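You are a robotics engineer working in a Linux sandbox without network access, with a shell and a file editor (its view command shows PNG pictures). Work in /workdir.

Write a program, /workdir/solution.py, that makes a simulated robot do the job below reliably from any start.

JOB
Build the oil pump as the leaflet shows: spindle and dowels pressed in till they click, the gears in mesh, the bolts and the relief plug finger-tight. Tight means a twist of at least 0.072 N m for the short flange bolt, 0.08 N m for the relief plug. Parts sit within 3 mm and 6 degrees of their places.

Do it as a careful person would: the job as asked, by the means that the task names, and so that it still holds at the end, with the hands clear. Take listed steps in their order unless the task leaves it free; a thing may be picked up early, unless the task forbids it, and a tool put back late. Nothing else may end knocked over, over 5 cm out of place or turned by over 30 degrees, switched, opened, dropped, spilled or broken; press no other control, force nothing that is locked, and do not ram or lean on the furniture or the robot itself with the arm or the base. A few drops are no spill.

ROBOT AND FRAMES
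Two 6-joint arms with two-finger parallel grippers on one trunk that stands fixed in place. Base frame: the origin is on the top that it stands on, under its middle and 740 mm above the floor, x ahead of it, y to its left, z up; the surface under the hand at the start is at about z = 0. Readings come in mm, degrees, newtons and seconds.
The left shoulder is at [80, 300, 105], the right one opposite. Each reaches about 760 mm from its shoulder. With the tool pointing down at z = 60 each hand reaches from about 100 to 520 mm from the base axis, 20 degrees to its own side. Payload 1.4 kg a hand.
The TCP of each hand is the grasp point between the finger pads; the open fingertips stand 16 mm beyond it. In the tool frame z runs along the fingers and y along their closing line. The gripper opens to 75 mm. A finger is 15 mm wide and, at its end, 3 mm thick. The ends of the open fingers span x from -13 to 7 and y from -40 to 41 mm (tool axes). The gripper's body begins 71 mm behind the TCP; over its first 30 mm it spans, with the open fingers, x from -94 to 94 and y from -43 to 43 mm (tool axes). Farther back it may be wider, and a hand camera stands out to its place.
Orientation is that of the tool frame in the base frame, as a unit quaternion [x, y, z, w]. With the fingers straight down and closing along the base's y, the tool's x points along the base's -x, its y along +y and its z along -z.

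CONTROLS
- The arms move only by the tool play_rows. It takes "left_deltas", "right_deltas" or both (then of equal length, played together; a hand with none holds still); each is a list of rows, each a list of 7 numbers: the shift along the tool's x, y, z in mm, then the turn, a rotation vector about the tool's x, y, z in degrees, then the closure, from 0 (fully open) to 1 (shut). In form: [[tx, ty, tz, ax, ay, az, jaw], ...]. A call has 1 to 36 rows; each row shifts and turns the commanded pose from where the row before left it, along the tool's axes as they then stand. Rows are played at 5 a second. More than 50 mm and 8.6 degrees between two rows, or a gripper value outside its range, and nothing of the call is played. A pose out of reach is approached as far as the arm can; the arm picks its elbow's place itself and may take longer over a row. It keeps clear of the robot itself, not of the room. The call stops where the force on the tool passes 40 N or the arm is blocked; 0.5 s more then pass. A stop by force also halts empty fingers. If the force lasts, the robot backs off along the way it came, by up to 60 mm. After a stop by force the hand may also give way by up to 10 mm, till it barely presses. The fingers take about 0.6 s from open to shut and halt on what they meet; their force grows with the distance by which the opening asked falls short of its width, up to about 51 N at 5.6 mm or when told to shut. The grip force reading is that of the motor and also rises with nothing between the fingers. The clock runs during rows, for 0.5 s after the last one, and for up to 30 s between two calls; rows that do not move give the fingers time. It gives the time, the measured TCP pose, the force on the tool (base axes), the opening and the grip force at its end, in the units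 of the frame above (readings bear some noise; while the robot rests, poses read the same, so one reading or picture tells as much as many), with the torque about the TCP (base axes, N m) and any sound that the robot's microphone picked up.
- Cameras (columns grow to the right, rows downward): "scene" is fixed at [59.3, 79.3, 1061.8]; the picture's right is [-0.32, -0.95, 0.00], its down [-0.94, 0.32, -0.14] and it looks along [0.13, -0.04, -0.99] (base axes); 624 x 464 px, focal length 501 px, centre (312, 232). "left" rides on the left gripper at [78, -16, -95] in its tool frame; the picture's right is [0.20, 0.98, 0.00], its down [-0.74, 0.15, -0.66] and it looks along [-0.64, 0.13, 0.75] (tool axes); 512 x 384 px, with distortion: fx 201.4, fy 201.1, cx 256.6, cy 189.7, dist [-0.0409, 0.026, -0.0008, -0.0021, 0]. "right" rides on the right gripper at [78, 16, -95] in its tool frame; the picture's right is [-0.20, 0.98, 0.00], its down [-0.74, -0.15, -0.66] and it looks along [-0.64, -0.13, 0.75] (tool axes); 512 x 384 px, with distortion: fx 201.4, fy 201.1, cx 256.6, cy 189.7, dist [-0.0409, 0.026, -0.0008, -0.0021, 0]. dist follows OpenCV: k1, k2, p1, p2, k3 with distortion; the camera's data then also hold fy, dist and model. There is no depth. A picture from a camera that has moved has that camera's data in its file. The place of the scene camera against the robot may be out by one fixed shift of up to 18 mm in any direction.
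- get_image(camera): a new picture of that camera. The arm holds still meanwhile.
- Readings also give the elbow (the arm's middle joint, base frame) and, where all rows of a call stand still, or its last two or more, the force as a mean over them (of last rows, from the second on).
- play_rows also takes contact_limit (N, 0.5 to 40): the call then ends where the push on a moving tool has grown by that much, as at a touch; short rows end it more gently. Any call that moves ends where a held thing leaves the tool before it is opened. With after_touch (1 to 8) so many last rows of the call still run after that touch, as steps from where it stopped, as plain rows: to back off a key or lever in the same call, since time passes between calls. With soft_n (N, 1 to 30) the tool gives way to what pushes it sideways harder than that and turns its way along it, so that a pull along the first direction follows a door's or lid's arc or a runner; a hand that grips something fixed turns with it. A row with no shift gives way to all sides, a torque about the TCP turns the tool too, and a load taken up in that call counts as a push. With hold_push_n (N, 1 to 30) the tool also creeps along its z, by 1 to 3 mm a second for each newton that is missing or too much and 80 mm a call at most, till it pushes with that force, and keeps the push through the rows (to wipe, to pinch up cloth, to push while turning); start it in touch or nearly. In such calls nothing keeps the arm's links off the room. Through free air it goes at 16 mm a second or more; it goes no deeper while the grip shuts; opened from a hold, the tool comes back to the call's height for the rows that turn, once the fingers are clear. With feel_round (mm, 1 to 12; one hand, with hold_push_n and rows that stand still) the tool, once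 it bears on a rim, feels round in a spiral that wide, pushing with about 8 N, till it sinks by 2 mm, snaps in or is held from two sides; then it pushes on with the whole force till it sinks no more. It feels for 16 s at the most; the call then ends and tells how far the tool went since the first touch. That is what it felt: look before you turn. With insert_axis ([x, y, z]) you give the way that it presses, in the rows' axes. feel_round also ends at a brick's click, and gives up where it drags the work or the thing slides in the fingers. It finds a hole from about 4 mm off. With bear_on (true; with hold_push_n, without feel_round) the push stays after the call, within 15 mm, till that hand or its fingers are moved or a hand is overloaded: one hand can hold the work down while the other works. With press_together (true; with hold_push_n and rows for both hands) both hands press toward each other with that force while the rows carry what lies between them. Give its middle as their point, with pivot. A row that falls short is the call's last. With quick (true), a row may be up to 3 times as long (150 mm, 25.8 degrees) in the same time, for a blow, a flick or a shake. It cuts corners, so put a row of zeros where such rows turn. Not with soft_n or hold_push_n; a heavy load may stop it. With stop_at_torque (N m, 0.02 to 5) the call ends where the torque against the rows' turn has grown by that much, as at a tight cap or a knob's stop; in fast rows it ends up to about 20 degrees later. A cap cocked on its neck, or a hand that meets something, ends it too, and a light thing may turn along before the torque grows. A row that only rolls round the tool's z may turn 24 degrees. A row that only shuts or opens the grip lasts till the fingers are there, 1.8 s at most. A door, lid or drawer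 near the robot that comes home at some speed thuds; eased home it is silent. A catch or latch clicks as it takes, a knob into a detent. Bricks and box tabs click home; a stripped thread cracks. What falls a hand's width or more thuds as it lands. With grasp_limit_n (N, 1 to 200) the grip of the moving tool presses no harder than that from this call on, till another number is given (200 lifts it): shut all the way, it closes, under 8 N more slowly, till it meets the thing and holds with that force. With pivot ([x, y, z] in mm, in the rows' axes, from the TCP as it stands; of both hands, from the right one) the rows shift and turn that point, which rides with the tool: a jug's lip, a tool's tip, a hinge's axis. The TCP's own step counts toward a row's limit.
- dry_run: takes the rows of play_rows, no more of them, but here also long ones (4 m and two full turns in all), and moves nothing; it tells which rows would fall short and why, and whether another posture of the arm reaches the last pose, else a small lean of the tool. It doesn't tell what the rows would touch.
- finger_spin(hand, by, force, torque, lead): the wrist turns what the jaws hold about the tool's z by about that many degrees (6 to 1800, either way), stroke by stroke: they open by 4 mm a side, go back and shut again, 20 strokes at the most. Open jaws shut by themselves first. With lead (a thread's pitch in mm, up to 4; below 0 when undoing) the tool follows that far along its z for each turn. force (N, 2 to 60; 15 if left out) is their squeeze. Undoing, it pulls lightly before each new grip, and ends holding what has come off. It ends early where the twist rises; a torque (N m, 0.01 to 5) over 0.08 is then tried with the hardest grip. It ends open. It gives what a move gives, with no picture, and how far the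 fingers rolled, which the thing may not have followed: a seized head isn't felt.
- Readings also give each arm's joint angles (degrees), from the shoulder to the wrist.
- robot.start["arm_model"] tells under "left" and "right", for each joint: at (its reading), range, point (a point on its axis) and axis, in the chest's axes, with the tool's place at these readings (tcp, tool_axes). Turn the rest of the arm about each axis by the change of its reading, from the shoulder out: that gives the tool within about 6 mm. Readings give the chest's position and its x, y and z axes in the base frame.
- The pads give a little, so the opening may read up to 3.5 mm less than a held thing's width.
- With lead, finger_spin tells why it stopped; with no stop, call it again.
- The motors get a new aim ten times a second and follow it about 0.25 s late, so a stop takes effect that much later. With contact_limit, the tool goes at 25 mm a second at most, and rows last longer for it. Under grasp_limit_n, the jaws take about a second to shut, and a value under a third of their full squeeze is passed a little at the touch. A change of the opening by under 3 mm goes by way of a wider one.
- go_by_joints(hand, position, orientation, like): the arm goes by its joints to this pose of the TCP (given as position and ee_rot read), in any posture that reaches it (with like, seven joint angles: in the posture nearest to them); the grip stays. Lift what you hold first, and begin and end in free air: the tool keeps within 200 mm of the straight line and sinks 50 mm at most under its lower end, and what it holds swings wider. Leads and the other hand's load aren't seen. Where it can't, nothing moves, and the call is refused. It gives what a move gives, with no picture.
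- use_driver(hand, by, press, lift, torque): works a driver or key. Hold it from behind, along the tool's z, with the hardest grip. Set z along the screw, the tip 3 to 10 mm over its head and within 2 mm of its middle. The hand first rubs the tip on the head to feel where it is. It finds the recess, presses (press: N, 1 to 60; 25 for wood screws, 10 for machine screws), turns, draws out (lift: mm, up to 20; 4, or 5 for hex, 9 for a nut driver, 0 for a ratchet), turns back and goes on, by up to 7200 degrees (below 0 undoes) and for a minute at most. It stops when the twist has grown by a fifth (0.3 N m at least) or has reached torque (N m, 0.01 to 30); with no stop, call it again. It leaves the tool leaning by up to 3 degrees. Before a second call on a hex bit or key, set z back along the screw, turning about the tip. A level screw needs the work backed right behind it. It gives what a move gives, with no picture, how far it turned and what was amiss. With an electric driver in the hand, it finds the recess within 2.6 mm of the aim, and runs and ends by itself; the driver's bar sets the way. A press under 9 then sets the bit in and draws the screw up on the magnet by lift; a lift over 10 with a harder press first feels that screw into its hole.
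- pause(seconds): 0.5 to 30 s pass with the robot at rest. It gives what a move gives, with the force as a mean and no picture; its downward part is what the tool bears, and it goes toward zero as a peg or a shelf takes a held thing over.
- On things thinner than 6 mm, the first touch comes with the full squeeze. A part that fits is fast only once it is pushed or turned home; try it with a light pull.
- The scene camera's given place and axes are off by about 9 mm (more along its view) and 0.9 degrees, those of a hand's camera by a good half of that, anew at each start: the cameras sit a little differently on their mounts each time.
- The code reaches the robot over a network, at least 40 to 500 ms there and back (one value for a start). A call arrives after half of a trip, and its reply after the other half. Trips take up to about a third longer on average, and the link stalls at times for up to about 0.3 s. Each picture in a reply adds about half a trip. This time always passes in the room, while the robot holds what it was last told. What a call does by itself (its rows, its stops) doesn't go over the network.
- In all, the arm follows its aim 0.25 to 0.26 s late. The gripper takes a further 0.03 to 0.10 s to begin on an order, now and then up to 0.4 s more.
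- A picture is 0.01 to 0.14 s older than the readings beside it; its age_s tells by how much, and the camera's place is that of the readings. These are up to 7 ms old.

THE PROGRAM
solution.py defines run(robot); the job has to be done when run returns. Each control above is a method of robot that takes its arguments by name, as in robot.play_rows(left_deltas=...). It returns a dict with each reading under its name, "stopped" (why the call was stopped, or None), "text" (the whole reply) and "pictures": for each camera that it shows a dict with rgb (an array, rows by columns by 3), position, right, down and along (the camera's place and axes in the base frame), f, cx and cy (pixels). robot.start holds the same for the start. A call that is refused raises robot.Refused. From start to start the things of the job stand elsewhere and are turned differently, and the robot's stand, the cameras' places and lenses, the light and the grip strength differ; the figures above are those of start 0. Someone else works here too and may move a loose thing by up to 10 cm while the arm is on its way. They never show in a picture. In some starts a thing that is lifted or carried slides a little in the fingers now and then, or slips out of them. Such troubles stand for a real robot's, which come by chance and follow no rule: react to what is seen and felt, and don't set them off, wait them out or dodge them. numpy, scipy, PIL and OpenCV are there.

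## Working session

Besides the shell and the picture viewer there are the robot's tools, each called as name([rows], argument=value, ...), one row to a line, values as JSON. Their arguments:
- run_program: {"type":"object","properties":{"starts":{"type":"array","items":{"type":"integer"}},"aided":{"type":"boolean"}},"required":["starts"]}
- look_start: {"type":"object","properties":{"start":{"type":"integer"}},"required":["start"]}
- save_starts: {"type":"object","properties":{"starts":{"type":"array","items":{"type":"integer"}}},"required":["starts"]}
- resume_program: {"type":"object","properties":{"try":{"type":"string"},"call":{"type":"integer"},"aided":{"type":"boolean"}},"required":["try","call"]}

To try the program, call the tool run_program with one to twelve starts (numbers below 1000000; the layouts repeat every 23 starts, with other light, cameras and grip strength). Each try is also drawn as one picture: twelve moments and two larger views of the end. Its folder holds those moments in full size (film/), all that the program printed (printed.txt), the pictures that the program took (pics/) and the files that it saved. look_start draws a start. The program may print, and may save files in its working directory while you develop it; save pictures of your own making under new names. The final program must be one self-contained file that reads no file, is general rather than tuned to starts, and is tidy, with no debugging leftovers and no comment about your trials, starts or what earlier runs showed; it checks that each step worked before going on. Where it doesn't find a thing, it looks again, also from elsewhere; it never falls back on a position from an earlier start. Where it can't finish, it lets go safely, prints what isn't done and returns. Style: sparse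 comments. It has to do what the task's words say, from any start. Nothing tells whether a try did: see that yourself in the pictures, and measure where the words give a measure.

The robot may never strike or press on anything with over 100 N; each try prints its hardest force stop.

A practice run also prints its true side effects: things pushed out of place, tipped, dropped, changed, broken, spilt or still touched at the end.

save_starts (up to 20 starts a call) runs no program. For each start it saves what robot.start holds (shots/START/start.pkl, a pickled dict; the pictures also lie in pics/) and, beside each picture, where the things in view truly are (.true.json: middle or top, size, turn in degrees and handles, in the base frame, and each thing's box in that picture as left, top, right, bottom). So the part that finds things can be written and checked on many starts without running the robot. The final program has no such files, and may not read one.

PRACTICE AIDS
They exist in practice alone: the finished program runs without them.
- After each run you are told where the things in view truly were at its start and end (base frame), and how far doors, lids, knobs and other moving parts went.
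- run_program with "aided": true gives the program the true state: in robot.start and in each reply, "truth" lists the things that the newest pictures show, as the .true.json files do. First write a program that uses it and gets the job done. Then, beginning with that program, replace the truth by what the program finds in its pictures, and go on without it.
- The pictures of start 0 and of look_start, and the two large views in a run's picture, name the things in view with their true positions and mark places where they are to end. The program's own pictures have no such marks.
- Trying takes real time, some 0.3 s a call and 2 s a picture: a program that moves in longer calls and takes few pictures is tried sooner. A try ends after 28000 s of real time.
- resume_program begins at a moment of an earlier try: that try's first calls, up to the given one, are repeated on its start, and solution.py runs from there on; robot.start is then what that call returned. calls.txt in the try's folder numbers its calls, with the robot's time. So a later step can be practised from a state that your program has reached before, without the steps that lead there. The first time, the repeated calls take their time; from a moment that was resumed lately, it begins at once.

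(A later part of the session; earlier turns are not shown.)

```bash
cd /workdir; cat src/i_rig.py src/j_plan.py
```

```text
# ------------------------------------------------------ moving and looking

FLOOR, CARRY = 57.0, 76.0  # no loose part is taller than the first; hands and loads travel above the second
STATIONS = np.array([[46, -31, 107, 79, 12, -108], [7, 7, 95, 81, 42, -104], [-54, -21, 119, 81, 45, -91],
                     [27, -8, 105, 81, -27, 56], [-12, -7, 111, 72, -47, 81], [-29, -20, 123, 53, -28, 111],
                     [-7, 5, 96, 77, -30, 104], [49, 2, 98, 79, -35, 112], [81, -12, 113, 73, -46, 76]]) * DEG
PARKED = np.array([72, -23, 115, 80, 0, 108]) * DEG
MIRRORED = {"left": np.ones(6), "right": np.array([-1, 1, 1, 1, -1, -1.0])}


class Rig:
    """Both arms, and the bench as they have seen it."""

    def __init__(self, robot):
        self.robot, self.readings, self.snaps, self.last_view = robot, robot.start, 0, {}
        self.arms = [Arm(self, side) for side in SIDES]
        self.bench = Bench({arm.side: arm.model for arm in self.arms})
        self.random = np.random.default_rng(0)

    def call(self, name, **arguments):
        try:
            reply = getattr(self.robot, name)(**arguments)
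        except self.robot.Refused as refusal:
            reply = {"stopped": f"refused: {refusal}", "text": ""}
        self.readings = {**self.readings, **reply}
        self.snaps += any(line.startswith("heard") and ("snap" in line or "click" in line) for line in reply["text"].splitlines())
        return reply

    def other(self, arm):
        return self.arms[arm is self.arms[0]]

    def room(self, arm, opening=None, without=None, floor=FLOOR):
        """The obstacles as they are now; with an opening, as the bare hand will find them down at its work."""
        other, load = self.other(arm), []
        posture, spheres = PARKED * MIRRORED[other.side], arm_spheres(other.side, 75)
        if opening is None:
            posture, opening = other.posture(), max(arm.opening, arm.width())
            load = [(*corner, 2) for corner in apply(arm.load.hold, arm.load.kind.box)] if arm.load else []
        else:
            floor = -10.0
        spheres = spheres[spheres[:, 4] > 4]
        return Room(arm.model, arm_spheres(arm.side, opening, load), (other.model.centres(posture, spheres), spheres[:, 4]),
                    self.bench.slabs(without), self.bench.leaflet, self.bench.walls, floor)

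    def travel(self, arm, posture, floor=FLOOR, then=()):
        """Goes to a posture, provided that the arm can then follow some further commands."""
        for margin in (15, 18, 10, 5):
            route = self.room(arm, floor=floor).route(arm.posture(arm.command), posture, margin, self.random)
            if route and arm.clear_of_itself([*(commands := arm.way_through(route[1:])), *then]):
                arm.play(commands)
                if length(arm.read_pose()[:3, 3] - arm.command[:3, 3]) > 7:
                    arm.shake([arm.command])
                    arm.anchor(1)
                if length(arm.pose()[:3, 3] - arm.model.tool(posture)[:3, 3]) < 12:
                    return
            elif arm.load is None and arm.opening < arm.width() - 3:
                arm.play([arm.opening])
        raise Detour(f"there is no free way for the {arm.side} arm")

    def park(self, arm):
        if abs(arm.posture() - PARKED * MIRRORED[arm.side]).max() > 8 * DEG:
            self.travel(arm, PARKED * MIRRORED[arm.side])

    def hover(self, arm, pose):
        """Takes the hand to carrying height behind a pose, with the other arm out of its way."""
        posture = arm.model.posture(raised(pose, arm.load), 30, 1)
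        self.park(self.other(arm))
        if posture is not None:
            with contextlib.suppress(Detour):
                self.travel(arm, posture, then=[arm.aim(stop) for stop in between(arm.model.tool(posture), pose, 30)])
                return
        arm.barred.append(pose)
        raise Detour(f"the {arm.side} hand has to come another way")

    def rise(self, arm, straight=14):
        pose = arm.pose()
        if raised(pose, arm.load)[2, 3] > pose[2, 3] + 8:
            stops = between(pose, shifted(pose, straight * UP), 7)
            stops += between(stops[-1], raised(stops[-1], arm.load), 20)
            arm.play([arm.aim(stop) for stop in [pose] + stops + stops[-1:]])

    def look(self, arm):
        view = View(arm.side, self.call("get_image", camera=arm.side)["pictures"][arm.side], arm.width())
        view.arms, view.load = {each.side: each.joints() for each in self.arms}, arm.load
        if view.joints is None:
            view.joints = arm.joints()
        self.bench.prepare(view)
        self.last_view[arm.side] = view
        return view

    def survey(self, arm, scatter=0.0):
        views = []
        for k, station in enumerate(STATIONS * MIRRORED[arm.side]):
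            station = np.clip(station + scatter * self.random.normal(size=6), JOINT_LOW + 4 * DEG, JOINT_HIGH - 4 * DEG)
            arm.opening = 0.0 if arm.load else 10.5 if k % 5 else 75.0
            if self.room(arm, floor=80).clearance(station) > 8:
                with contextlib.suppress(Trouble):
                    self.travel(arm, arm.model.true_joints(station), 80)
                    views.append(self.look(arm))
        self.park(arm)
        return views

    def get_bearings(self):
        scene, views = View("scene", self.robot.start["pictures"]["scene"]), []
        self.bench.find_leaflet(scene)
        self.bench.walls = find_walls(scene)
        for scatter in (0, 6 * DEG, 10 * DEG):
            for arm in self.arms:
                views += self.survey(arm, scatter)
            own = {arm: [view for view in views if view.camera == arm.side] for arm in self.arms}
            if min(map(len, own.values())) >= 4:
                for arm in self.arms:
                    arm.model.mount = find_mount(own[arm])
                self.bench.take_in(views)
                if self.bench.all(BODY) and (scatter or not any(map(self.bench.missing, LARGE))):
                    self.bench.find_small(views)
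                    self.bench.sight_small(views)
                    return
        raise Stuck("the pump body isn't to be seen")

    def view_of(self, place, bearing):
        """A close picture of a place, looking about along a bearing from the nearer arm's line to it."""
        arm = min(self.arms, key=lambda each: length(place - BASES[each.side]))
        arm.opening, height = (0.0, 150) if arm.load else (75.0, 125)
        outwards = math.atan2(*(place - BASES[arm.side])[1::-1])
        self.park(self.other(arm))
        for back, turn in itertools.product((55, 120, 200), (0, 20, -20, 40, -40, 70, -70)):
            yaw = outwards + bearing + turn * DEG
            posture = arm.model.posture(hand_down(place * [1, 1, 0] + rot_z(yaw) @ [-back, 0, height], yaw), 16, 2)
            if posture is not None and self.room(arm).clearance(posture) > 16:
                with contextlib.suppress(Trouble):
                    self.travel(arm, posture)
                    return [self.look(arm)]
        return []

    def resurvey(self):
        views = []
        for arm in self.arms:
            self.park(self.other(arm))
            views += self.survey(arm, 3 * DEG)
        return views

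    def comb(self, side):
        places = [np.array([x, side * y, 0.0]) for x in (120, 260, 400) for y in (60, 210, 360, 510)]
        bearings = self.random.uniform(-100, 100, len(places)) * DEG
        return [view for place, bearing in zip(places, bearings) if inside_by(self.bench.mat, place) > 0
                for view in self.view_of(place, bearing)]

    def searches(self, kind):
        """Looks ever more widely while a thing is missing, and gives each set of pictures that didn't show it."""
        bench, hints, follows = self.bench, self.bench.hints[kind], 0
        sweeps = [self.resurvey, functools.partial(self.comb, 1), functools.partial(self.comb, -1)]
        while bench.missing(kind):
            if hints and follows < 4:
                focus, follows = hints.pop(), follows + 1
                views = [view for bearing in (-85, 0, 85) for view in self.view_of(focus, bearing * DEG)]
            elif bench.all(kind):
                return
            elif sweeps:
                focus, follows, views = None, 0, sweeps.pop(0)()
            else:
                bench.letdowns.clear()
                raise Trouble(f"the {kind.name} isn't to be seen")
            bench.find_again(kind, views, focus)
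            if bench.missing(kind):
                yield views
        hints.clear()

    def find(self, kind):
        for _ in self.searches(kind):
            pass


def backed(pose, height):
    """A pose drawn back along the fingers till it is so much higher."""
    return shifted(pose, height * pose[:3, 2] / min(pose[2, 2], -0.5))


def raised(pose, load):
    points = np.vstack([[TIP], apply(load.hold, load.kind.corners)]) if load else [TIP]
    return backed(pose, CARRY - apply(pose, points)[:, 2].min())


# ---------------------------------------------------------------- planning

# From the foot: the fingertips' height on a standing part and the pads' place on a lying one.
# Then the least and most that the fingers may read on it, and how far they open to let it go.
Handling = collections.namedtuple("Handling", "tips lying least most release")
HANDLING = {DOWEL: Handling(15, 17, 6, 11, 18), SPINDLE: Handling(29, 33, 8, 13, 20),
            IDLER: Handling(12, 14, 32, 40, 46), DRIVE: Handling(42, 48, 8, 13, 22),
            BOLT: Handling(29.3, 26, 5, 18, 24), PLUNGER: Handling(11, 12, 12, 17, 25),
            PLUG: Handling(28.5, 24, 9, 25, 34), COVER: Handling(2, 0, 54, 60, 70),
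            BODY: Handling(14, 0, 54, 61, 75)}

# Heights of the part's foot in the body: where it first meets something, would lodge if dropped, is let go, and ends.
Step = collections.namedtuple("Step", "kind place entry lodged depth seat")
STEPS = ([Step(DOWEL, hole, 34, 31, 23, 23) for hole in DOWEL_HOLES]
         + [Step(SPINDLE, IDLER_AXIS, 14, 10, 3, 3), Step(IDLER, IDLER_AXIS, 43, 36, 25, 14),
            Step(DRIVE, DRIVE_AXIS, 23.7, 22, 4, 4), Step(COVER, (0, 0), 60, 36, 34, 34.3)]
         + [Step(BOLT, hole, 49, 31.5, 31.5, 24) for hole in BOLT_HOLES]
         + [Step(PLUNGER, TOWER_AXIS, 49.5, 49.5, 40.5, 8), Step(PLUG, TOWER_AXIS, 49.5, 31.3, 31.3, 26.8)])
PRESSED, LAID, PITCH = (DOWEL, SPINDLE), (IDLER, DRIVE, COVER, PLUNGER), {BOLT: 1.25, PLUG: 1.5}

Reach = collections.namedtuple("Reach", "cost pose")
Grasp = collections.namedtuple("Grasp", "cost thing arm pose opening load")
Seating = collections.namedtuple("Seating", "cost pose swing")  # swing: how far the hand can turn from there, clockwise
Placing = collections.namedtuple("Placing", "moves pose")  # moves: how often it has to be set down after this

LEANS = np.array([0, 10, -10, 20, -20, 30, -30, 37, -37, 44, -44]) * DEG


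def cheapest(options):
    return min(filter(None, options), key=lambda option: option[0], default=None)


def slant(hold):
    """The lean at which the hand holds its part upright."""
    return math.atan2(-hold[0, 2], -hold[2, 2])


def squared(hold):
    """A hold once the flat pads have centred and straightened the part."""
    hold = frame(TIP, rot(np.cross(hold[:3, 2], unit(hold[:3, 2] * [1, 0, 1])))) @ frame(-TIP) @ hold
    return shifted(hold, (0, -hold[1, 3], 0))


def pinched(kind, tool, pose):
    """The load that a hand has after closing anyhow on a part."""
    hold = inverse(tool) @ pose
    return Load(kind, shifted(hold, (0, -apply(hold, kind.centre)[1], 0)), tool[:3, :3])


def column(arm, room, pose, below, above, least, give=3):
    """How well the hand can come to a pose and go on straight down, or None."""
    posture = arm.model.posture(pose, give, 3)
    if posture is None or arm.is_barred(reached := arm.model.tool(posture)) or room.clearance(posture) < least:
        return None
    stops = [shifted(reached, z * UP) for z in np.arange(-below, 0, 9)] + [backed(reached, min(z, above)) for z in (0, 8, 18, 30, 45, 99)]
    postures = [arm.model.posture(stop, 12, 1) for stop in stops]
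    gap = -1 if any(each is None for each in postures) else room.clearance(np.array(postures)).min()
    tilt = length(reached[:3, 2] - pose[:3, 2]) / DEG
    cramp = max(0, 12 - arm.model.margin(posture))
    return Reach(5 * tilt + 0.3 * max(0, 12 - gap) ** 2 + 0.5 * cramp, reached) if gap > least else None


def ways_to_take(kind, pose, lean):
    """Sets of tool poses, each with a cost, that give the same hold on a part."""
    handling, axis = HANDLING[kind], pose[:3, 2]

    def tool(point, yaw, deeper=0):
        placed = hand_down(apply(pose, point), yaw, lean) @ frame(deeper * UP - TIP)
        return shifted(placed, max(0, 1 - apply(placed, [(-8, 0, 16), (6, 0, 16)])[:, 2].min()) * UP)

    if kind in LARGE:
        return [[(abs(x) / 2, tool((kind.centre[0] + x, 0, handling.tips), heading(pose) + turn))]
                for x in (0, 16, -16) for turn in (0, math.pi)]
    if abs(axis[2]) < 0.95:
        return [[(0, tool(handling.lying * UP, math.atan2(axis[1], axis[0]) + turn, 4))] for turn in (0, math.pi)]
    turns = np.arange(0, 360, 20 if kind is IDLER else 15) * DEG
    return [[(abs(wrap(turn, FLAT)) / DEG * (kind in PITCH), tool((handling.tips if axis[2] > 0 else 9) * UP, heading(pose) + math.pi / 2 + turn))
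             for turn in turns]]


class Planner:
    """Works out how a part gets to its seat, if need be by way of the bench and the other hand."""

    def __init__(self, rig, step, thing=None):
        self.rig, self.bench, self.step, self.kind, self.thing = rig, rig.bench, step, step.kind, thing
        release = HANDLING[step.kind].release
        self.opening = min(75, release + 12)
        self.wide = {arm: rig.room(arm, self.opening, thing) for arm in rig.arms}
        self.narrow = {arm: rig.room(arm, release, thing) for arm in rig.arms}
        self.seatings = {}

    def grasps(self, pose, leans):
        for lean, arm in itertools.product(leans, self.rig.arms):
            for ways in ways_to_take(self.kind, pose, lean):
                options, now = [], arm.pose()
                for cost, tool in ways:
                    if reach := column(arm, self.wide[arm], tool, 0, CARRY, 2.5):
                        cost += reach.cost + abs(lean) / DEG + 2 * length(tool[:3, 0] - now[:3, 0])
                        load = Load(self.kind, squared(inverse(reach.pose) @ pose))
                        options.append(Grasp(cost, self.thing, arm, reach.pose, self.opening, load))
                if options:
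                    yield cheapest(options)

    def seat_yaws(self):
        if self.kind is COVER:
            return [0.0]
        if self.kind is DRIVE:
            return np.arange(9) * TOOTH - heading(self.bench.seat_of(IDLER))
        return np.arange(0, -360, -10) * DEG

    def seating(self, arm, hold):
        """The best pose with the part just over its seat, or None."""
        key = arm, round(slant(hold) / DEG), self.kind in (COVER, DRIVE) and tuple(np.round(hold[0], 1))
        if key not in self.seatings:
            steep = abs(slant(hold)) > (6 if self.kind in PITCH else 23) * DEG
            self.seatings[key] = None if steep or self.bench.missing(BODY) else cheapest(self.seatings_for(arm, hold))
        return self.seatings[key]

    def seatings_for(self, arm, hold):
        step, body, reaches = self.step, self.bench.body().pose, []
        foot = apply(body, (*step.place, step.entry + 4))
        for yaw in self.seat_yaws():
            tool = frame(foot, body[:3, :3] @ rot_z(yaw)) @ inverse(hold)
            below = min(foot[2] - (step.seat if step.kind in PITCH else step.depth), apply(tool, TIP)[2] - max(step.entry, 34) - 6)
            reaches.append(column(arm, self.narrow[arm], tool, max(below, 9 * (step.kind is IDLER)), CARRY - foot[2], 1))
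        for k, reach in enumerate(reaches):
            run = list(itertools.takewhile(bool, (reaches * 2)[k:k + (19 if step.kind in PITCH else 1)]))
            flats = (len(run) - 1) // 6
            if run and (flats or step.kind not in PITCH):
                cost = max(each.cost for each in run[:6 * flats + 1]) + (60 / flats if flats else 0)
                cost -= 0.12 * min(apply(inverse(reach.pose), body[:3, 3])[0], 20)
                yield Seating(cost, shifted(reach.pose, foot - (reach.pose @ hold)[:3, 3]), flats * FLAT)

    def awkwardness(self):
        """The cost of the best seating, however the part is held."""
        for lean in LEANS[:5]:
            holds = [inverse(ways[0][1]) for ways in ways_to_take(self.kind, frame(), lean)]
            if best := cheapest(self.seating(arm, hold) for arm in self.rig.arms for hold in holds):
                return best.cost + abs(lean) / DEG
        return 300

    def moves_from(self, pose):
        """How often a part that rests in this pose has to be set down before it can be fitted."""
        if pose[2, 2] < 0.95:
            moves, wanted = (2, 0) if pose[2, 2] > -0.2 else (3, 90 * DEG)
            costs = [grasp.cost for grasp in self.grasps(pose, LEANS[9:]) if abs(slant(grasp.load.hold) - wanted) < 50 * DEG]
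            return moves + max(0, min(costs) - 55) / 100 if costs else 9
        grasps = list(self.grasps(pose, LEANS[:1]))
        return 0 if any(grasp.cost < 16 and self.seating(grasp.arm, grasp.load.hold) for grasp in grasps) else 1 if grasps else 9

    def free_places(self, arm):
        places = ground_grid((110, -620), (470, 621), 20).reshape(-1, 3)
        own, far = (length(places - BASES[each.side]) for each in (arm, self.rig.other(arm)))
        space = self.bench.space_at(places, self.thing) - length(self.kind.corners[:, :2]).max()
        worth = np.minimum(space, 60) - 0.3 * np.maximum(far - 400, 0) - 0.3 * np.maximum(own - 390, 0)
        worth += self.rig.random.uniform(0, 8, len(places))
        worth[(space < 14) | (own < 190) | (own > 465)] = -np.inf
        for _ in range(24):
            if worth.max() > -np.inf:
                place = places[worth.argmax()]
                worth[length(places - place) < 45] = -np.inf
                yield place

    def placing(self, arm, load):
        """The best way to set a load down, or None. It is brought as near upright as the hand can lean."""
        _, hold, attitude = load
        if attitude is None:
            leans = slant(hold) - np.copysign([0, 90 * DEG, math.pi], slant(hold))
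            attitude = hand_down((0, 0, 0), 0, next(lean for lean in leans if abs(lean) < 56 * DEG))[:3, :3]
        best, upright = None, attitude[2] @ hold[:3, 2]
        for k, place in enumerate(self.free_places(arm)):
            reaches = []
            for yaw in np.arange(0, 360, 15) * DEG:
                tool = frame(rotation=rot_z(yaw) @ attitude)
                lowest = apply(tool @ hold, self.kind.corners)[:, 2].min()
                tool = shifted(tool, place - (*self.kind.middle(tool @ hold)[:2], lowest))
                reaches.append(column(arm, self.wide[arm], tool, 0, CARRY, 5))
            for reach in sorted(filter(None, reaches), key=lambda each: each.cost)[:24 if self.kind is COVER or abs(upright) < 0.95 else 1]:
                best = cheapest([best, Placing(self.moves_from(reach.pose @ hold) + reach.cost / 100, reach.pose)])
                if best.moves < (0.04 + 0.02 * k if upright > 0.95 else 2.1 if upright > -0.2 else 3.1):
                    return best
        return best

    def direct_grasp(self):
        for leans in (LEANS[:1], LEANS[1:5] if self.thing.tilt() < 0.3 else LEANS[1:]):
            best = cheapest(grasp._replace(cost=grasp.cost + seating.cost) for grasp in self.grasps(self.thing.pose, leans)
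                            if (seating := self.seating(grasp.arm, grasp.load.hold)))
            if best:
                return best
        return None

    def relay_grasp(self):
        best, grasps = None, self.grasps(self.thing.pose, LEANS)
        for grasp in sorted(grasps, key=lambda each: each.cost + 2 * abs(slant(each.load.hold)) / DEG)[:6]:
            if placing := self.placing(grasp.arm, grasp.load):
                best = cheapest([best, grasp._replace(cost=grasp.cost + 100 * (1 + placing.moves))])
                if placing.moves < 1:
                    break
        return best

    def rough_grasp(self):
        """Any pinch that gets the part out of where it is; at need the fingertips may graze its neighbours."""
        kind, thing, pinches = self.kind, self.thing, []
        corners, centre = apply(thing.pose, kind.corners), apply(thing.pose, kind.centre)
        heights = np.arange(corners[:, 2].min() + 2, corners[:, 2].max() - 4, 3)
        for yaw in thing.yaw() + np.arange(0, 360, 15) * DEG:
            local = (corners - centre) @ rot_z(yaw)
            (span, width, _), middle = np.ptp(local, axis=0), (local[:, 1].min() + local[:, 1].max()) / 2
            for lean, along, height in itertools.product((0, 15, -15, 30, -30), (0, 0.14, -0.14, 0.28, -0.28), heights if width < 66 else ()):
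                tip = centre * [1, 1, 0] + rot_z(yaw) @ (along * span, middle, height)
                cost = width + abs(lean) / 2 + 80 * abs(along) + 2 * abs(height + 6 - centre[2])
                pinches.append((cost, hand_down(tip, yaw, lean * DEG) @ frame(-TIP), width))
        for graze in (1.5, 5, 10):
            for (cost, tool, width), arm in itertools.product(sorted(pinches, key=lambda pinch: pinch[0]), self.rig.arms):
                opening, room = min(75, width + (22 if thing.vague and graze < 5 else 12)), copy.copy(self.wide[arm])
                room.spheres = np.vstack([arm_spheres(arm.side, each) for each in (opening, min(width, HANDLING[kind].most))])
                room.spheres[room.spheres[:, 4] < 4, 4] -= graze
                if reach := column(arm, room, tool, 0, CARRY, 1, give=9):
                    return Grasp(cost + 10 * graze, thing, arm, reach.pose, opening, pinched(kind, reach.pose, thing.pose))
        return None

    def viewpoint(self, arm, pose):
        """A pose near this one from which the load shows against the mat, with the body beside it."""
        view, room, body = copy.copy(self.rig.last_view[arm.side]), self.rig.room(arm), self.bench.body()
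        view.opening, view.load = arm.width(), arm.load
        self.bench.prepare(view)
        options = []
        for radius, angle in itertools.product((25, 50, 75, 100, 130, 160), np.arange(0, 360, 20) * DEG):
            posture = arm.model.posture(shifted(raised(pose, arm.load), radius * rot_z(angle)[:, 0]), 9, 2)
            if posture is not None and room.clearance(posture) > 10 and not arm.is_barred(tool := arm.model.tool(posture)):
                view.pose = tool @ arm.model.mount
                rays = apply(tool @ arm.load.hold, self.kind.box) - view.pose[:3, 3]
                behind = np.vstack([view.pose[:3, 3] + rays * (z - view.pose[2, 3]) / np.minimum(rays[:, 2:], -20) for z in (0, 16, 32, 48)])
                cost = 5 * max(0, 6 - self.bench.space_at(behind).min()) - 250 * self.bench.share_seen(view, body, 25)
                options.append(Reach(cost + 0.2 * radius + 0.3 * length(view.pose[:3, 3] - body.pose[:3, 3]), tool))
        return cheapest(options).pose if options else pose


def plan_body_shift(rig, steps):
    """If the next seat is awkward: a grasp on the pump body and the short shift that suits all remaining steps best."""
    body, now = rig.bench.body(), Planner(rig, steps[0]).awkwardness()
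    if now < 70:
        return None
    carry, home, options = steps[0]._replace(kind=BODY), body.spot, []
    grasps = sorted(Planner(rig, carry).grasps(home.pose, LEANS[:7]), key=lambda grasp: grasp.cost)
    outline = apply(home.pose, np.vstack([BODY.top[0].points, BODY.corners])) * [1, 1, 0]
    for radius, angle in itertools.product((22, 42, 80), np.arange(0, 360, 30) * DEG):
        shift = radius * rot_z(angle)[:, 0]
        body.spot = Spot(shifted(home.pose, shift))
        swept = np.vstack([outline + share * shift for share in np.linspace(0.2, 1, 5)])
        if rig.bench.space_at(swept, body).min() > 6 and Planner(rig, steps[0]).awkwardness() < now - 20:
            rooms = Planner(rig, carry).wide
            if grasp := next((each for each in grasps if column(each.arm, rooms[each.arm], shifted(each.pose, shift), 0, CARRY, 2.5)), None):
                worst = max(Planner(rig, step).awkwardness() for step in steps if step is steps[0] or step.kind in PITCH)
                options.append((worst + radius ** 2 / 100, grasp, shift))
    body.spot = home
    return cheapest(options)[1:] if options else None
```

```bash
cd /workdir; cat src/k_job.py; cat /tmp/t5_before.txt; ps aux | grep t5 | head
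```

```text
# ----------------------------------------------------------------- fitting

WIGGLE = np.array([0, 0.7, 1, 0.94, 0.86, 0.77, 0.69, 0.6, 0.51, 0.4, 0.3, 0, 0])
TAPS = np.array([(0, 0, 0), (-1.5, 0, 1), (1.5, 0, -1), (0, 1.3, -2), (0, -1.3, 2), (-3, 0, 0), (3, 0, 0)])


class Descent:
    """Lowers a held part along an upright line; the soft joints limit the force."""

    def __init__(self, arm, pose, height):
        self.arm, self.foot = arm, arm.load.hold[:3, 3]
        self.level = self.meant = shifted(pose, -height * UP)
        self.spin = {DRIVE: 3 * DEG, COVER: 0.8 * DEG}.get(arm.load.kind, 0)

    def at(self, height):
        return shifted(self.level, height * UP)

    def offset(self):
        return apply(self.arm.pose(), self.foot) - apply(self.level, self.foot)

    def height(self):
        return self.offset()[2]

    def aside(self, pose, shift, turn):
        pivot = apply(pose, self.foot)
        return frame(pivot + shift, rot_z(turn * self.spin)) @ frame(-pivot) @ pose

    def wiggle(self, count):
        """Rubs the part round on what it rests on, the wider the oftener that has been tried."""
        arm, pose, radius = self.arm, self.at(self.height() - 2.5), 3.5 + 0.6 * max(0, count - 1)
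        arm.play([arm.aim(self.aside(pose, share * radius * rot_z(1.9 * k + count)[:, 0], share * (count + 1) * math.sin(0.9 * k)), 1.6)
                  for k, share in enumerate(WIGGLE)])
        arm.command = shifted(arm.command, 0.6 * np.clip(self.offset(), -2, 2) * [1, 1, 0])

    def tap(self, count):
        """Lifts the part off what it rests on and sets it down again a little to one side."""
        (x, y, turn), height = TAPS[count], self.height()
        self.level = self.aside(self.meant, rot_z(heading(self.meant)) @ (x, y, 0), turn)
        self.arm.settle(self.at(height + 5), 0.7)
        self.arm.line(self.at(height - 6), 3.4)

    def slide_in(self, step):
        """A part that is let go on its way only has to get there; the others have to come to rest."""
        rests = step.kind not in (IDLER, PLUNGER)
        height, stalls, taps = self.height() + 2, 0, 0
        for _ in range(45):
            before, height = height, self.height()
            stalls = stalls + 1 if height > before - 1.2 else 0
            if rests and height < step.depth - 6:
                raise Trouble("there is nothing under it")
            if height < step.depth + min(1.2 * stalls, 7) and (stalls or not rests):
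                return
            if not stalls:
                self.arm.line(self.at(max(height - 10, step.depth - (9 if rests else 4))), 3.4)
            elif stalls % 2 == 0 and height > step.entry - 5 and taps < len(TAPS):
                self.tap(taps)
                taps += 1
            elif stalls < 9 + taps:
                self.wiggle(stalls - 1 - taps)
            else:
                break
        raise Trouble("it doesn't go in")

    def press_in(self, step):
        arm, snaps = self.arm, self.arm.rig.snaps
        arm.line(self.at(step.entry - 6), 3.4)
        for count in range(len(TAPS)):
            if count:
                self.tap(count)
            if self.height() > step.entry - 1:
                self.wiggle(1)
            touched = self.height()
            for force in (4, 8, 12, 16, 20, 24):
                if force > 8 and self.height() > max(step.entry - 7.5, touched - 2.8):
                    break
                command = arm.aim(self.at(self.height()), force)
                arm.play(between(arm.command, command, 4) + [command])
                if arm.rig.snaps > snaps:
                    return
                if self.height() < step.depth - 6:
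                    raise Trouble("there is nothing under it")
        raise Trouble("it doesn't click home")

    def touch_down(self):
        for _ in range(6):
            before = self.height()
            self.arm.line(self.at(before - 7), 2.4)
            if self.height() > before - 1.2:
                return


class Screwing:
    """Turns a bolt or the plug down with the fingers, stroke by stroke."""

    TIGHT, FIRM = 0.15, 0.115  # torque readings, which hold some 0.03 N m of the wrist's own friction

    def __init__(self, arm, step, seating, body):
        self.arm, self.step, self.handling = arm, step, HANDLING[step.kind]
        self.first = self.yaw = heading(seating.pose) + math.pi
        self.last, self.turned, self.axis = self.first - seating.swing, 0.0, apply(body, (*step.place, 0))
        self.thread = (step.depth - step.seat) / PITCH[step.kind] * 2 * math.pi

    def tool(self, yaw):
        foot = self.step.seat + (self.step.depth - self.step.seat) * max(0, 1 - self.turned / self.thread)
        return hand_down(self.axis + (foot + self.handling.tips) * UP, yaw) @ frame(-TIP)

    def arc(self, end, pace, force=0.0):
        yaws, self.yaw = np.linspace(self.yaw, end, math.ceil(abs(end - self.yaw) / (pace * DEG) - 1e-6) + 1), end
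        return [self.arm.aim(self.tool(yaw), force) for yaw in yaws[1:]]

    def take_back(self, yaw):
        self.arm.play([self.arm.aim(self.tool(self.yaw)), self.handling.release] + self.arc(yaw, 22.5), quick=True)
        miss = apply(self.arm.pose(), TIP) - apply(self.tool(yaw), TIP)
        if length(miss) > 2.6:
            self.arm.settle(self.tool(yaw), 1.5)

    def check_grip(self):
        if self.arm.reading("gripper_force") < 5 or not self.handling.least < self.arm.width() < self.handling.most:
            raise Trouble("the fingers lost its head")

    def stroke(self, opening, pace, force, **options):
        start = self.yaw
        free = self.arm.play([opening] + self.arc(self.last, pace, force), **options)
        if not free:
            self.yaw += wrap(heading(self.arm.pose()) + math.pi - self.yaw - math.pi / 2) + math.pi / 2
        self.turned += start - self.yaw
        self.check_grip()
        return free

    def run_down(self):
        light = {BOLT: 10, PLUG: 16}[self.step.kind]
        while self.turned < self.thread + 8 * math.pi:
            if self.turned + self.yaw - self.last < self.thread - 100 * DEG:
                self.stroke(light if self.turned else 0, 22.5, 1 if self.turned else 3, quick=True)
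            elif not self.stroke(light, 6, 1 if self.turned < self.thread else 3, stop_at_torque=0.12):
                return
            self.take_back(self.first)
        raise Trouble("it doesn't get tight")

    def tighten(self):
        """Turns on by small steps and opens the fingers under load. Tells whether it was tight."""
        square = self.first - (self.first - self.yaw) % FLAT
        self.take_back(square if square - self.last > 45 * DEG else self.first)
        self.arm.settle(self.tool(self.yaw))
        self.arm.play([0, self.arm.aim(self.tool(self.yaw), 4)])
        self.check_grip()
        torques, firm = [0.0, 0.0], 0
        while self.yaw > self.last and firm < 6 and np.mean(torques[-2:]) < self.TIGHT and len(torques) < 26:
            self.arm.play(self.arc(self.yaw - (2 if torques[-1] > 0.08 else 3.5) * DEG, 4, 4) * 2)
            torques.append(self.arm.reading("wrist_torque")[2])
            firm = firm + 1 if np.mean(torques[-3:]) > self.FIRM else 0
        self.arm.play([self.arm.aim(self.tool(self.yaw), 0.5)] * 2 + [self.handling.release])
        return firm >= 6 or np.mean(torques[-2:]) >= self.TIGHT


# ----------------------------------------------------------------- the job

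class Job:
    PATIENCE = 1800  # seconds for one step

    def __init__(self, robot):
        self.rig = Rig(robot)
        self.bench, self.done = self.rig.bench, 0
        self.misfits, self.fallen, self.screwing = 0, False, None

    def build(self):
        self.rig.get_bearings()
        for kind in (COVER, *SMALL):
            with contextlib.suppress(Trouble):
                self.rig.find(kind)
        for step in STEPS[self.done:]:
            self.insist(step)
            self.done, self.misfits, self.fallen, self.screwing = self.done + 1, 0, False, None

    def insist(self, step):
        troubles, deadline = 0, self.rig.readings["time_s"] + self.PATIENCE
        for _ in range(200):
            try:
                self.draw_back()
                return self.fit(step)
            except Detour:
                pass
            except Trouble as trouble:
                print(f"{step.kind.name}: {trouble}")
                troubles += 1
            if troubles == 16 or self.rig.readings["time_s"] > deadline:
                break
        raise Stuck(f"gave up on the {step.kind.name}")

    def draw_back(self):
        for arm in self.rig.arms:
            if arm.load is None and arm.opening < arm.width() + 1 < 70 and arm.reading("gripper_force") > 5:
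                arm.let_go(min(75, arm.width() + 14))
            self.rig.rise(arm, 28 if arm.load else 14)

    def holder(self):
        return next((arm for arm in self.rig.arms if arm.load), None)

    def fit(self, step):
        self.rig.find(BODY)
        if self.screwing:
            self.take_head(self.screwing)
        elif not self.holder() and (plan := plan_body_shift(self.rig, STEPS[self.done:])):
            self.shift_body(step, *plan)
            raise Detour("the pump body has been shifted")
        elif self.holder() or self.seek(step):
            self.insert(step, *self.fetch(step))
        if self.screwing:
            self.screwing.run_down()
            if not self.screwing.tighten():
                raise Trouble("it isn't tight yet")

    def shift_body(self, step, grasp, shift):
        arm, planned = grasp.arm, self.bench.body().pose
        arm.opening = grasp.opening
        self.rig.hover(arm, grasp.pose)
        arm.settle(self.check_body(arm, step, planned) @ inverse(planned) @ grasp.pose)
        arm.play([0])
        start = arm.pose()
        if HANDLING[BODY].least < arm.width() < HANDLING[BODY].most:
            for offset in (20 * UP, 20 * UP + shift, shift):
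                arm.line(shifted(start, offset), 4, 2)
        arm.let_go(grasp.opening)
        self.bench.body().spot = Spot(shifted(planned, (arm.pose() - start)[:3, 3] * [1, 1, 0]))
        self.rig.rise(arm, 36)
        self.sight_body(arm, self.rig.look(arm), step)

    def seek(self, step):
        """Finds the part, also after a fall. Tells whether it still has to be put in."""
        bench, kind = self.bench, step.kind
        lodged = bench.body().pose @ frame((*step.place, step.lodged))
        off = math.inf if bench.dropped_at is None else length((bench.dropped_at - lodged[:3, 3])[:2])
        bench.dropped_at, self.fallen = None, self.fallen or off < math.inf
        if off < 20 and kind not in LAID:
            bench.things.append(Thing(kind, lodged, vague=True))
        for views in self.rig.searches(kind):
            if kind in LAID and off < (8 if kind is PLUNGER else 90) and self.confirm(step, views):
                return False
            if self.fallen and kind in SMALL:
                bench.find_stray(kind, views)
            if off < 90 and bench.missing(kind):
                bench.things.append(Thing(kind, lodged, vague=True))
        return True

    def choose_grasp(self, step, things):
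        vague = [thing for thing in things if thing.vague]
        planners = [Planner(self.rig, step, thing) for thing in vague or things]
        for way in [Planner.rough_grasp] if vague else [Planner.direct_grasp, Planner.relay_grasp, Planner.rough_grasp]:
            if grasp := cheapest(map(way, planners)):
                return grasp
        self.bench.forget(planners[0].thing)
        for arm in self.rig.arms:
            arm.barred.clear()
        raise Trouble("no hand can take it where it is")

    def approach(self, step, things):
        grasp = self.choose_grasp(step, things)
        grasp.arm.opening = grasp.opening
        self.rig.hover(grasp.arm, grasp.pose)
        return grasp

    def pick_up(self, step):
        grasp = self.approach(step, self.bench.all(step.kind))
        if not grasp.thing.vague:
            if self.bench.locate(self.rig.look(grasp.arm), grasp.thing) is None:
                self.bench.forget(grasp.thing)
                raise Trouble("it is no longer where it was")
            grasp = self.approach(step, [grasp.thing])
        _, thing, arm, pose, opening, (kind, _, attitude) = grasp
        if attitude is None:
            least, most = HANDLING[kind].least, HANDLING[kind].most
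            arm.settle(pose)
        else:
            least, most = min(HANDLING[kind].least, 15), 72
            arm.settle(backed(pose, 22), 1.5)
            arm.line(pose, 5, 2)
        arm.play([0])
        if not least < arm.width() < most:
            self.bench.forget(thing)
            arm.let_go(opening)
            raise Trouble("the fingers missed it")
        self.bench.things.remove(thing)
        arm.load = Load(kind, squared(inverse(arm.pose()) @ thing.pose)) if attitude is None else pinched(kind, arm.pose(), thing.pose)
        self.misfits = 0
        self.rig.rise(arm, 28 if thing.vague else 14)
        return arm

    def set_down(self, arm, step):
        planner, sure = Planner(self.rig, step), arm.load.attitude is None
        placing = planner.placing(arm, arm.load)
        if placing is None:
            arm.barred.clear()
            arm.load = pinched(step.kind, hand_down((0, 0, 0), 0), hand_down((0, 0, 0), 0) @ arm.load.hold)
            raise Trouble("there is no place to set it down")
        self.rig.hover(arm, placing.pose)
        meant = placing.pose @ arm.load.hold
        if sure:
            arm.load = self.bench.measure_load(self.rig.look(arm))
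        descent = Descent(arm, meant @ inverse(arm.load.hold), 0)
        arm.settle(descent.at(11 if sure else 25), 2)
        arm.line(descent.at(5), 3)
        descent.touch_down()
        if sure and self.misfits < 2:
            self.bench.put(step.kind, arm.pose() @ arm.load.hold)
        else:
            self.bench.lose(step.kind, step.kind.middle(meant))
        arm.let_go(min(75, max(planner.opening, arm.width() + 16)))
        self.rig.rise(arm)

    def fetch(self, step):
        """Gets the part into a hand that can fit it, and looks at both it and the body."""
        arm = self.holder() or self.pick_up(step)
        planner = Planner(self.rig, step)
        if arm.load.attitude is None and self.misfits < 2 and (seating := planner.seating(arm, arm.load.hold)):
            self.rig.hover(arm, planner.viewpoint(arm, seating.pose))
            view = self.rig.look(arm)
            self.sight_body(arm, view, step)
            arm.load = self.bench.measure_load(view)
            if step.kind is DRIVE:
                self.bench.read_teeth(view, IDLER)
            if seating := Planner(self.rig, step).seating(arm, arm.load.hold):
                return arm, seating
        self.set_down(arm, step)
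        raise Detour("it has to be taken anew")

    def sight_body(self, arm, view, step):
        pose = self.bench.locate(view, self.bench.body(), (*step.place, max(step.entry, 34)))
        if pose is None:
            arm.barred.append(arm.pose())
            self.bench.forget(self.bench.body())
            raise Trouble("the pump body isn't where it was")
        return pose

    def check_body(self, arm, step, planned):
        """The body's pose from a last close look, which has to bear out the plan."""
        view = self.rig.look(arm)
        pose = self.sight_body(arm, view, step) if self.bench.share_seen(view, self.bench.body()) > 0.3 else planned
        if length(apply(pose, (*step.place, 0)) - apply(planned, (*step.place, 0))) > 4:
            raise Detour("the pump body has moved")
        return pose

    def insert(self, step, arm, seating):
        planned = self.bench.body().pose
        self.rig.hover(arm, seating.pose)
        arm.line(shifted(seating.pose, 5 * UP), 12, 2)
        body = self.check_body(arm, step, planned)
        pose = body @ inverse(planned) @ seating.pose
        descent = Descent(arm, pose @ frame((-0.6, 0, 0)), step.entry + 4)
        arm.settle(descent.at(step.entry + 4), 0.8)
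        self.misfits += 1
        (descent.press_in if step.kind in PRESSED else descent.slide_in)(step)
        if step.kind in PITCH:
            arm.load, self.screwing = None, Screwing(arm, step, seating, body)
        else:
            arm.let_go(HANDLING[step.kind].release)
        if not self.confirm(step, self.views_of_body(arm)):
            self.bench.lose(step.kind, pose[:3, 3], dropped=True)
            raise Trouble("it isn't in its place")

    def views_of_body(self, arm):
        with contextlib.suppress(Trouble):
            self.rig.rise(arm)
            yield self.rig.look(arm)
            for bearing in (-60, 60, 0):
                yield from self.rig.view_of(self.bench.body().middle(), bearing * DEG)

    def confirm(self, step, views):
        """Counts a part as fitted. One that neither clicks nor gets tight has to show in its place."""
        self.bench.fitted.append((step.kind, frame((*step.place, step.seat))))
        if step.kind not in LAID or any(self.bench.shows_fitted(view, step.kind) for view in views):
            return True
        self.bench.fitted.pop()
        return False

    def take_head(self, screwing):
        """Gets the fingers back on a bolt or the plug that has been put in."""
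        arm, step = screwing.arm, screwing.step
        planned = self.bench.body().pose
        arm.opening, screwing.yaw, screwing.axis = screwing.handling.release, screwing.first, apply(planned, (*step.place, 0))
        self.rig.hover(arm, screwing.tool(screwing.first))
        screwing.axis = apply(self.check_body(arm, step, planned), (*step.place, 0))
        arm.settle(screwing.tool(screwing.first))
        arm.play([0])
        if arm.width() < screwing.handling.least:
            self.screwing = None
            self.bench.fitted.pop()
            self.bench.lose(step.kind, screwing.axis)
            raise Trouble("it isn't in its hole")

    def finish(self):
        """Sets down what is still held and takes both hands away."""
        for _ in range(6):
            with contextlib.suppress(Trouble):
                self.draw_back()
                if self.holder():
                    self.set_down(self.holder(), STEPS[self.done])
                for arm in sorted(self.rig.arms, key=lambda each: abs(each.pose()[1, 3])):
                    self.rig.park(arm)
                return


def run(robot):
    job = Job(robot)
    for stage in (job.build, job.finish):
        try:
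            stage()
        except Exception as error:
            print(f"Stopped: {error}")
    left = [step.kind.name for step in STEPS[job.done:]]
    print("Not fitted: " + ", ".join(left) if left else "The pump is built.")
23 L0 s9 s9 dowL0 =8; dowL0 =8; spiL0 =9; idlL0 =-1; driL0 =-1; covR0 =2; c33 c33 bolR0 =33/180; c33 c29 bolL0 =29/180; c32 c30 bolR0 =30/180; c90 c88 bolR0 =88/60; pluL0 =8; c28 c26 relL0 =26/180; sim 805 cpu 35
25 L2 s8 s9 dowL0 =8; c53 c49 dowL-1 =14; spiL0 =9; idlL0 =-1; driL0 =-1; covL0 =0; c34 c33 bolL0 =33/180; c29 c29 bolL0 =29/180; c36 c36 bolL0 =36/180; c47 c44 bolL0 =29/180; pluL0 =8; c27 c27 relL0 =25/180; sim 718 cpu 39
27 L4 s8 s9 dowL0 =10; c44 c43 dowL-20 =23; spiR0 =9; idlR0 =-1; c23 c21 driL20 =1; covR0 =0; c29 c29 bolR0 =29/180; c37 c36 bolR0 =36/180; c29 c29 bolR0 =29/180; c35 c34 bolR0 =33/180; pluR0 =8; c36 c35 relR0 =35/180; sim 763 cpu 40
29 L6 s9 s8 dowL0 =8; c19 c17 dowL0 =10; spiL0 =9; idlL0 =-1; driL0 =-1; covR0 =0; c30 c29 bolR0 =29/180; c33 c33 bolR0 =33/180; c31 c30 bolL0 =30/180; c32 c29 bolR0 =29/180; pluR0 =8; c42 c41 relR0 =26/180; sim 767 cpu 39
31 L8 s9 s9 dowR0 =8; c16 c14 dowL0 =14; spiR0 =9; c31 c29 idlL0 =29; driL0 =6; covR0 =0; c35 c35 bolR0 =35/180; c29 c29 bolR0 =29/180; c38 c36 bolR0 =36/180; c31 c29 bolR0 =29/180; pluR0 =8; c29 c25 relR0 =25/180; sim 775 cpu 35
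33 L10 s9 s9 dowL0 =8; dowL0 =8; spiL0 =9; idlL0 =-1; driL0 =-1; c103 c100 covR0 >(149,79) covL0 =0; c32 c31 bolL0 =31/180; c35 c32 bolR0 =32/180; c83 c79 bolL0 =41/180; c36 c32 bolR0 =31/180; pluL0 =8; c77 c73 relL0 =39/180; sim 825 cpu 39
35 L12 s8 s8 dowR0 =8; c12 dowR0 =8; c12 spiR0 =10; idlR0 =1; c26 c23 driL20 =3; covR0 =0; c32 c32 bolR0 =32/180; c29 c29 bolR0 =29/180; c29 c29 bolR0 =29/180; c51 c47 bolR-1 =33/180; c25 c23 pluR-1 =8; c28 c27 relR0 =27/180; sim 741 cpu 45
37 L14 s9 s7 dowL0 =8; dowL0 =8; spiL0 =9; idlL0 =-1; driL0 =-1; c152 c148 covR12 >(129,-100) covR0 =4; c38 c36 bolL0 =36/180; c47 c44 bolL0 =29/180; c101 c100 bolR0 >(129,-40) c35 c33 bolL0 =32/180; c103 c100 bolR0 >(129,-40) c32 c29 bolL0 =29/180; pluL0 =8; c28 c26 relL0 =25/180; sim 872 cpu 58
39 L16 s9 s9 dowL0 =8; dowL0 =8; c23 c19 spiL0 =10; idlL0 =1; driL0 =-1; c122 c119 covR0 >(209,-160) c15 c14 covL0 =2; c32 c32 bolL0 =32/180; c29 c29 bolL0 =29/180; c29 c29 bolL0 =29/180; c35 c32 bolL0 =32/180; pluL0 =8; c29 c26 relL0 =25/180; sim 767 cpu 41
41 L18 s9 s9 dowL0 =8; dowR0 =8; spiL0 =9; idlL0 =-1; driL0 =2; covR0 =0; c33 c32 bolL0 =32/180; c30 c30 bolL0 =30/180; c31 c29 bolR0 =29/180; c35 c32 bolR0 =32/180; c33 c29 pluL0 =8; c30 c27 relR0 =27/180; sim 820 cpu 42
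43 L20 s6 s9 dowL0 =8; c39 c39 dowL0 =39; spiR0 =9; c14 c13 idlL0 =13; c14 c14 driL0 =14; covR0 =0; c33 c33 bolR0 =33/180; c57 c56 bolR0 =56/180; SHIFTr5(-19,10) c42 c41 bolL0 =41/180; c41 c38 bolR0 =38/180; pluR0 =8; c40 c40 relR0 =40/180; sim 817 cpu 72
45 L22 s5 s8 dowR0 =8; c19 c18 dowL0 =18; spiR0 =9; c24 c21 idlL20 =1; c20 c19 driL-10 =9; covR0 =0; c35 c35 bolR0 =35/180; c30 c29 bolR0 =29/180; c36 c35 bolR0 =35/180; c32 c29 bolR0 =29/180; pluL0 =9; c27 c25 relR0 =25/180; sim 789 cpu 42
24 L1 s8 s5 dowR0 =8; dowR0 =8; c13 spiL0 =11; idlL0 =2; driR0 =0; covR0 =0; c32 c32 bolR0 =32/180; c30 c29 bolR0 =29/180; c37 c36 bolR0 =36/180; c31 c30 bolR0 =29/180; pluR0 =8; c27 c25 relR0 =25/180; sim 737 cpu 36
26 L3 s8 s9 dowL0 =8; dowL0 =8; spiL0 =9; idlL0 =-1; driL0 =-1; c13 covL10 =-1; c30 c29 bolL0 =29/180; c36 c36 bolL0 =35/180; c30 c29 bolL0 =29/180; c40 c36 bolL0 =36/180; pluL0 =8; c50 c49 relL0 =36/180; sim 720 cpu 34
28 L5 s9 s8 dowR0 =8; c15 c14 dowL0 =14; c38 c38 spiL-105 ROUGH >(110,100) c154 c152 spiL-46 >(110,99) spiL0 =9; idlL0 =-1; driL0 =2; c101 c101 covL0 >(389,-19) covL0 =0; c35 c34 bolL0 =34/180; c34 c32 bolR0 =32/180; c33 c30 bolR0 =30/180; c39 c38 bolR0 =36/180; pluL0 =8; c26 c25 relL0 =25/180; sim 833 cpu 49
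30 L7 s9 s8 dowR0 =8; c27 c26 dowL0 =26; spiR0 =9; idlR0 =1; driR0 =-1; c100 c100 covR0 >(149,-20) covR0 =0; c31 c31 bolR0 =31/180; c32 c32 bolR0 =32/180; c34 c33 bolR0 =29/180; c47 c47 bolR0 =36/180; pluR0 =9; c47 c47 relR0 =47/180; sim 774 cpu 42
32 L9 s9 s9 dowL0 =8; dowL0 =8; c26 c23 spiL0 =9; idlL0 =-1; driL0 =-1; covR0 =3; c38 c38 bolL0 =36/180; c29 c29 bolL0 =29/180; c34 c34 bolL0 =32/180; c65 c64 bolL0 =29/180; pluL0 =8; c27 c25 relL0 =25/180; sim 747 cpu 44
34 L11 s9 s8 dowL0 =8; dowL0 =8; spiL0 =9; idlL0 =-1; driL0 =-1; c49 c45 covR20 =17; c30 c29 bolL0 =29/180; c35 c34 bolL0 =34/180; c34 c31 bolL0 =29/180; c102 c101 bolR0 >(109,59) c40 c37 bolL0 =37/180; pluL0 =8; c35 c35 relL0 =35/180; sim 797 cpu 37
36 L13 s9 s9 dowL0 =8; dowL0 =8; spiL0 =9; idlL0 =1; driL0 =-1; covL0 =0; c31 c30 bolL0 =30/180; c30 c29 bolL0 =29/180; c29 c29 bolL0 =29/180; SHIFTr7(19,10) c38 c38 bolL0 =33/180; pluL0 =8; c44 c40 relL0 =29/180; sim 770 cpu 59
38 L15 s8 s9 c35 c31 dowL-10 =11; c40 c40 dowL-30 ROUGH >(109,0) dowL0 =8; spiL0 =9; idlL0 =1; driL0 =-1; covL0 =0; c35 c35 bolL0 =35/180; c31 c29 bolL0 =29/180; c31 c29 bolL0 =29/180; c102 c100 bolR0 >(129,0) c31 c30 bolL0 =30/180; pluL0 =8; c101 c100 relR0 >(129,0) c29 c26 relL0 =26/180; sim 843 cpu 55
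40 L17 s8 s9 dowL0 =8; c14 dowL0 !h =9; spiL0 =9; idlL0 =0; driL0 =0; covR0 =1; c35 c34 bolR0 =34/180; c51 c50 bolL0 =50/180; c31 c29 bolR0 =29/180; SHIFTl6(-19,10) c52 c51 bolR0 =51/180; pluL0 =8; c102 c100 relR0 >(149,-20) c46 c45 relL0 =45/180; sim 884 cpu 91
42 L19 s8 s9 c13 dowL0 =11; dowL0 =8; spiR0 =9; idlR0 =2; driR0 =1; covR0 =0; SHIFTr4(42,0) c35 c34 bolR0 =34/180; c39 c36 bolR0 =36/180; c31 c29 bolR0 =29/180; c43 c39 bolR0 =33/180; pluR0 =8; c36 c36 relR0 =36/180; sim 761 cpu 72
44 L21 s8 s8 dowL0 =8; c14 c12 dowL0 =8; spiL0 =9; idlL0 =-1; driL0 =-1; c30 c26 covR0 =18; c31 c31 bolL0 =31/180; c39 c38 bolL0 =38/180; c51 c48 bolL0 =39/180; c46 c45 bolL0 =34/180; pluL0 =8; c29 c28 relR0 =28/180; sim 766 cpu 58
agent    12364  0.0  0.0   4320  2664 ?        S    04:43   0:00 grep t5
```

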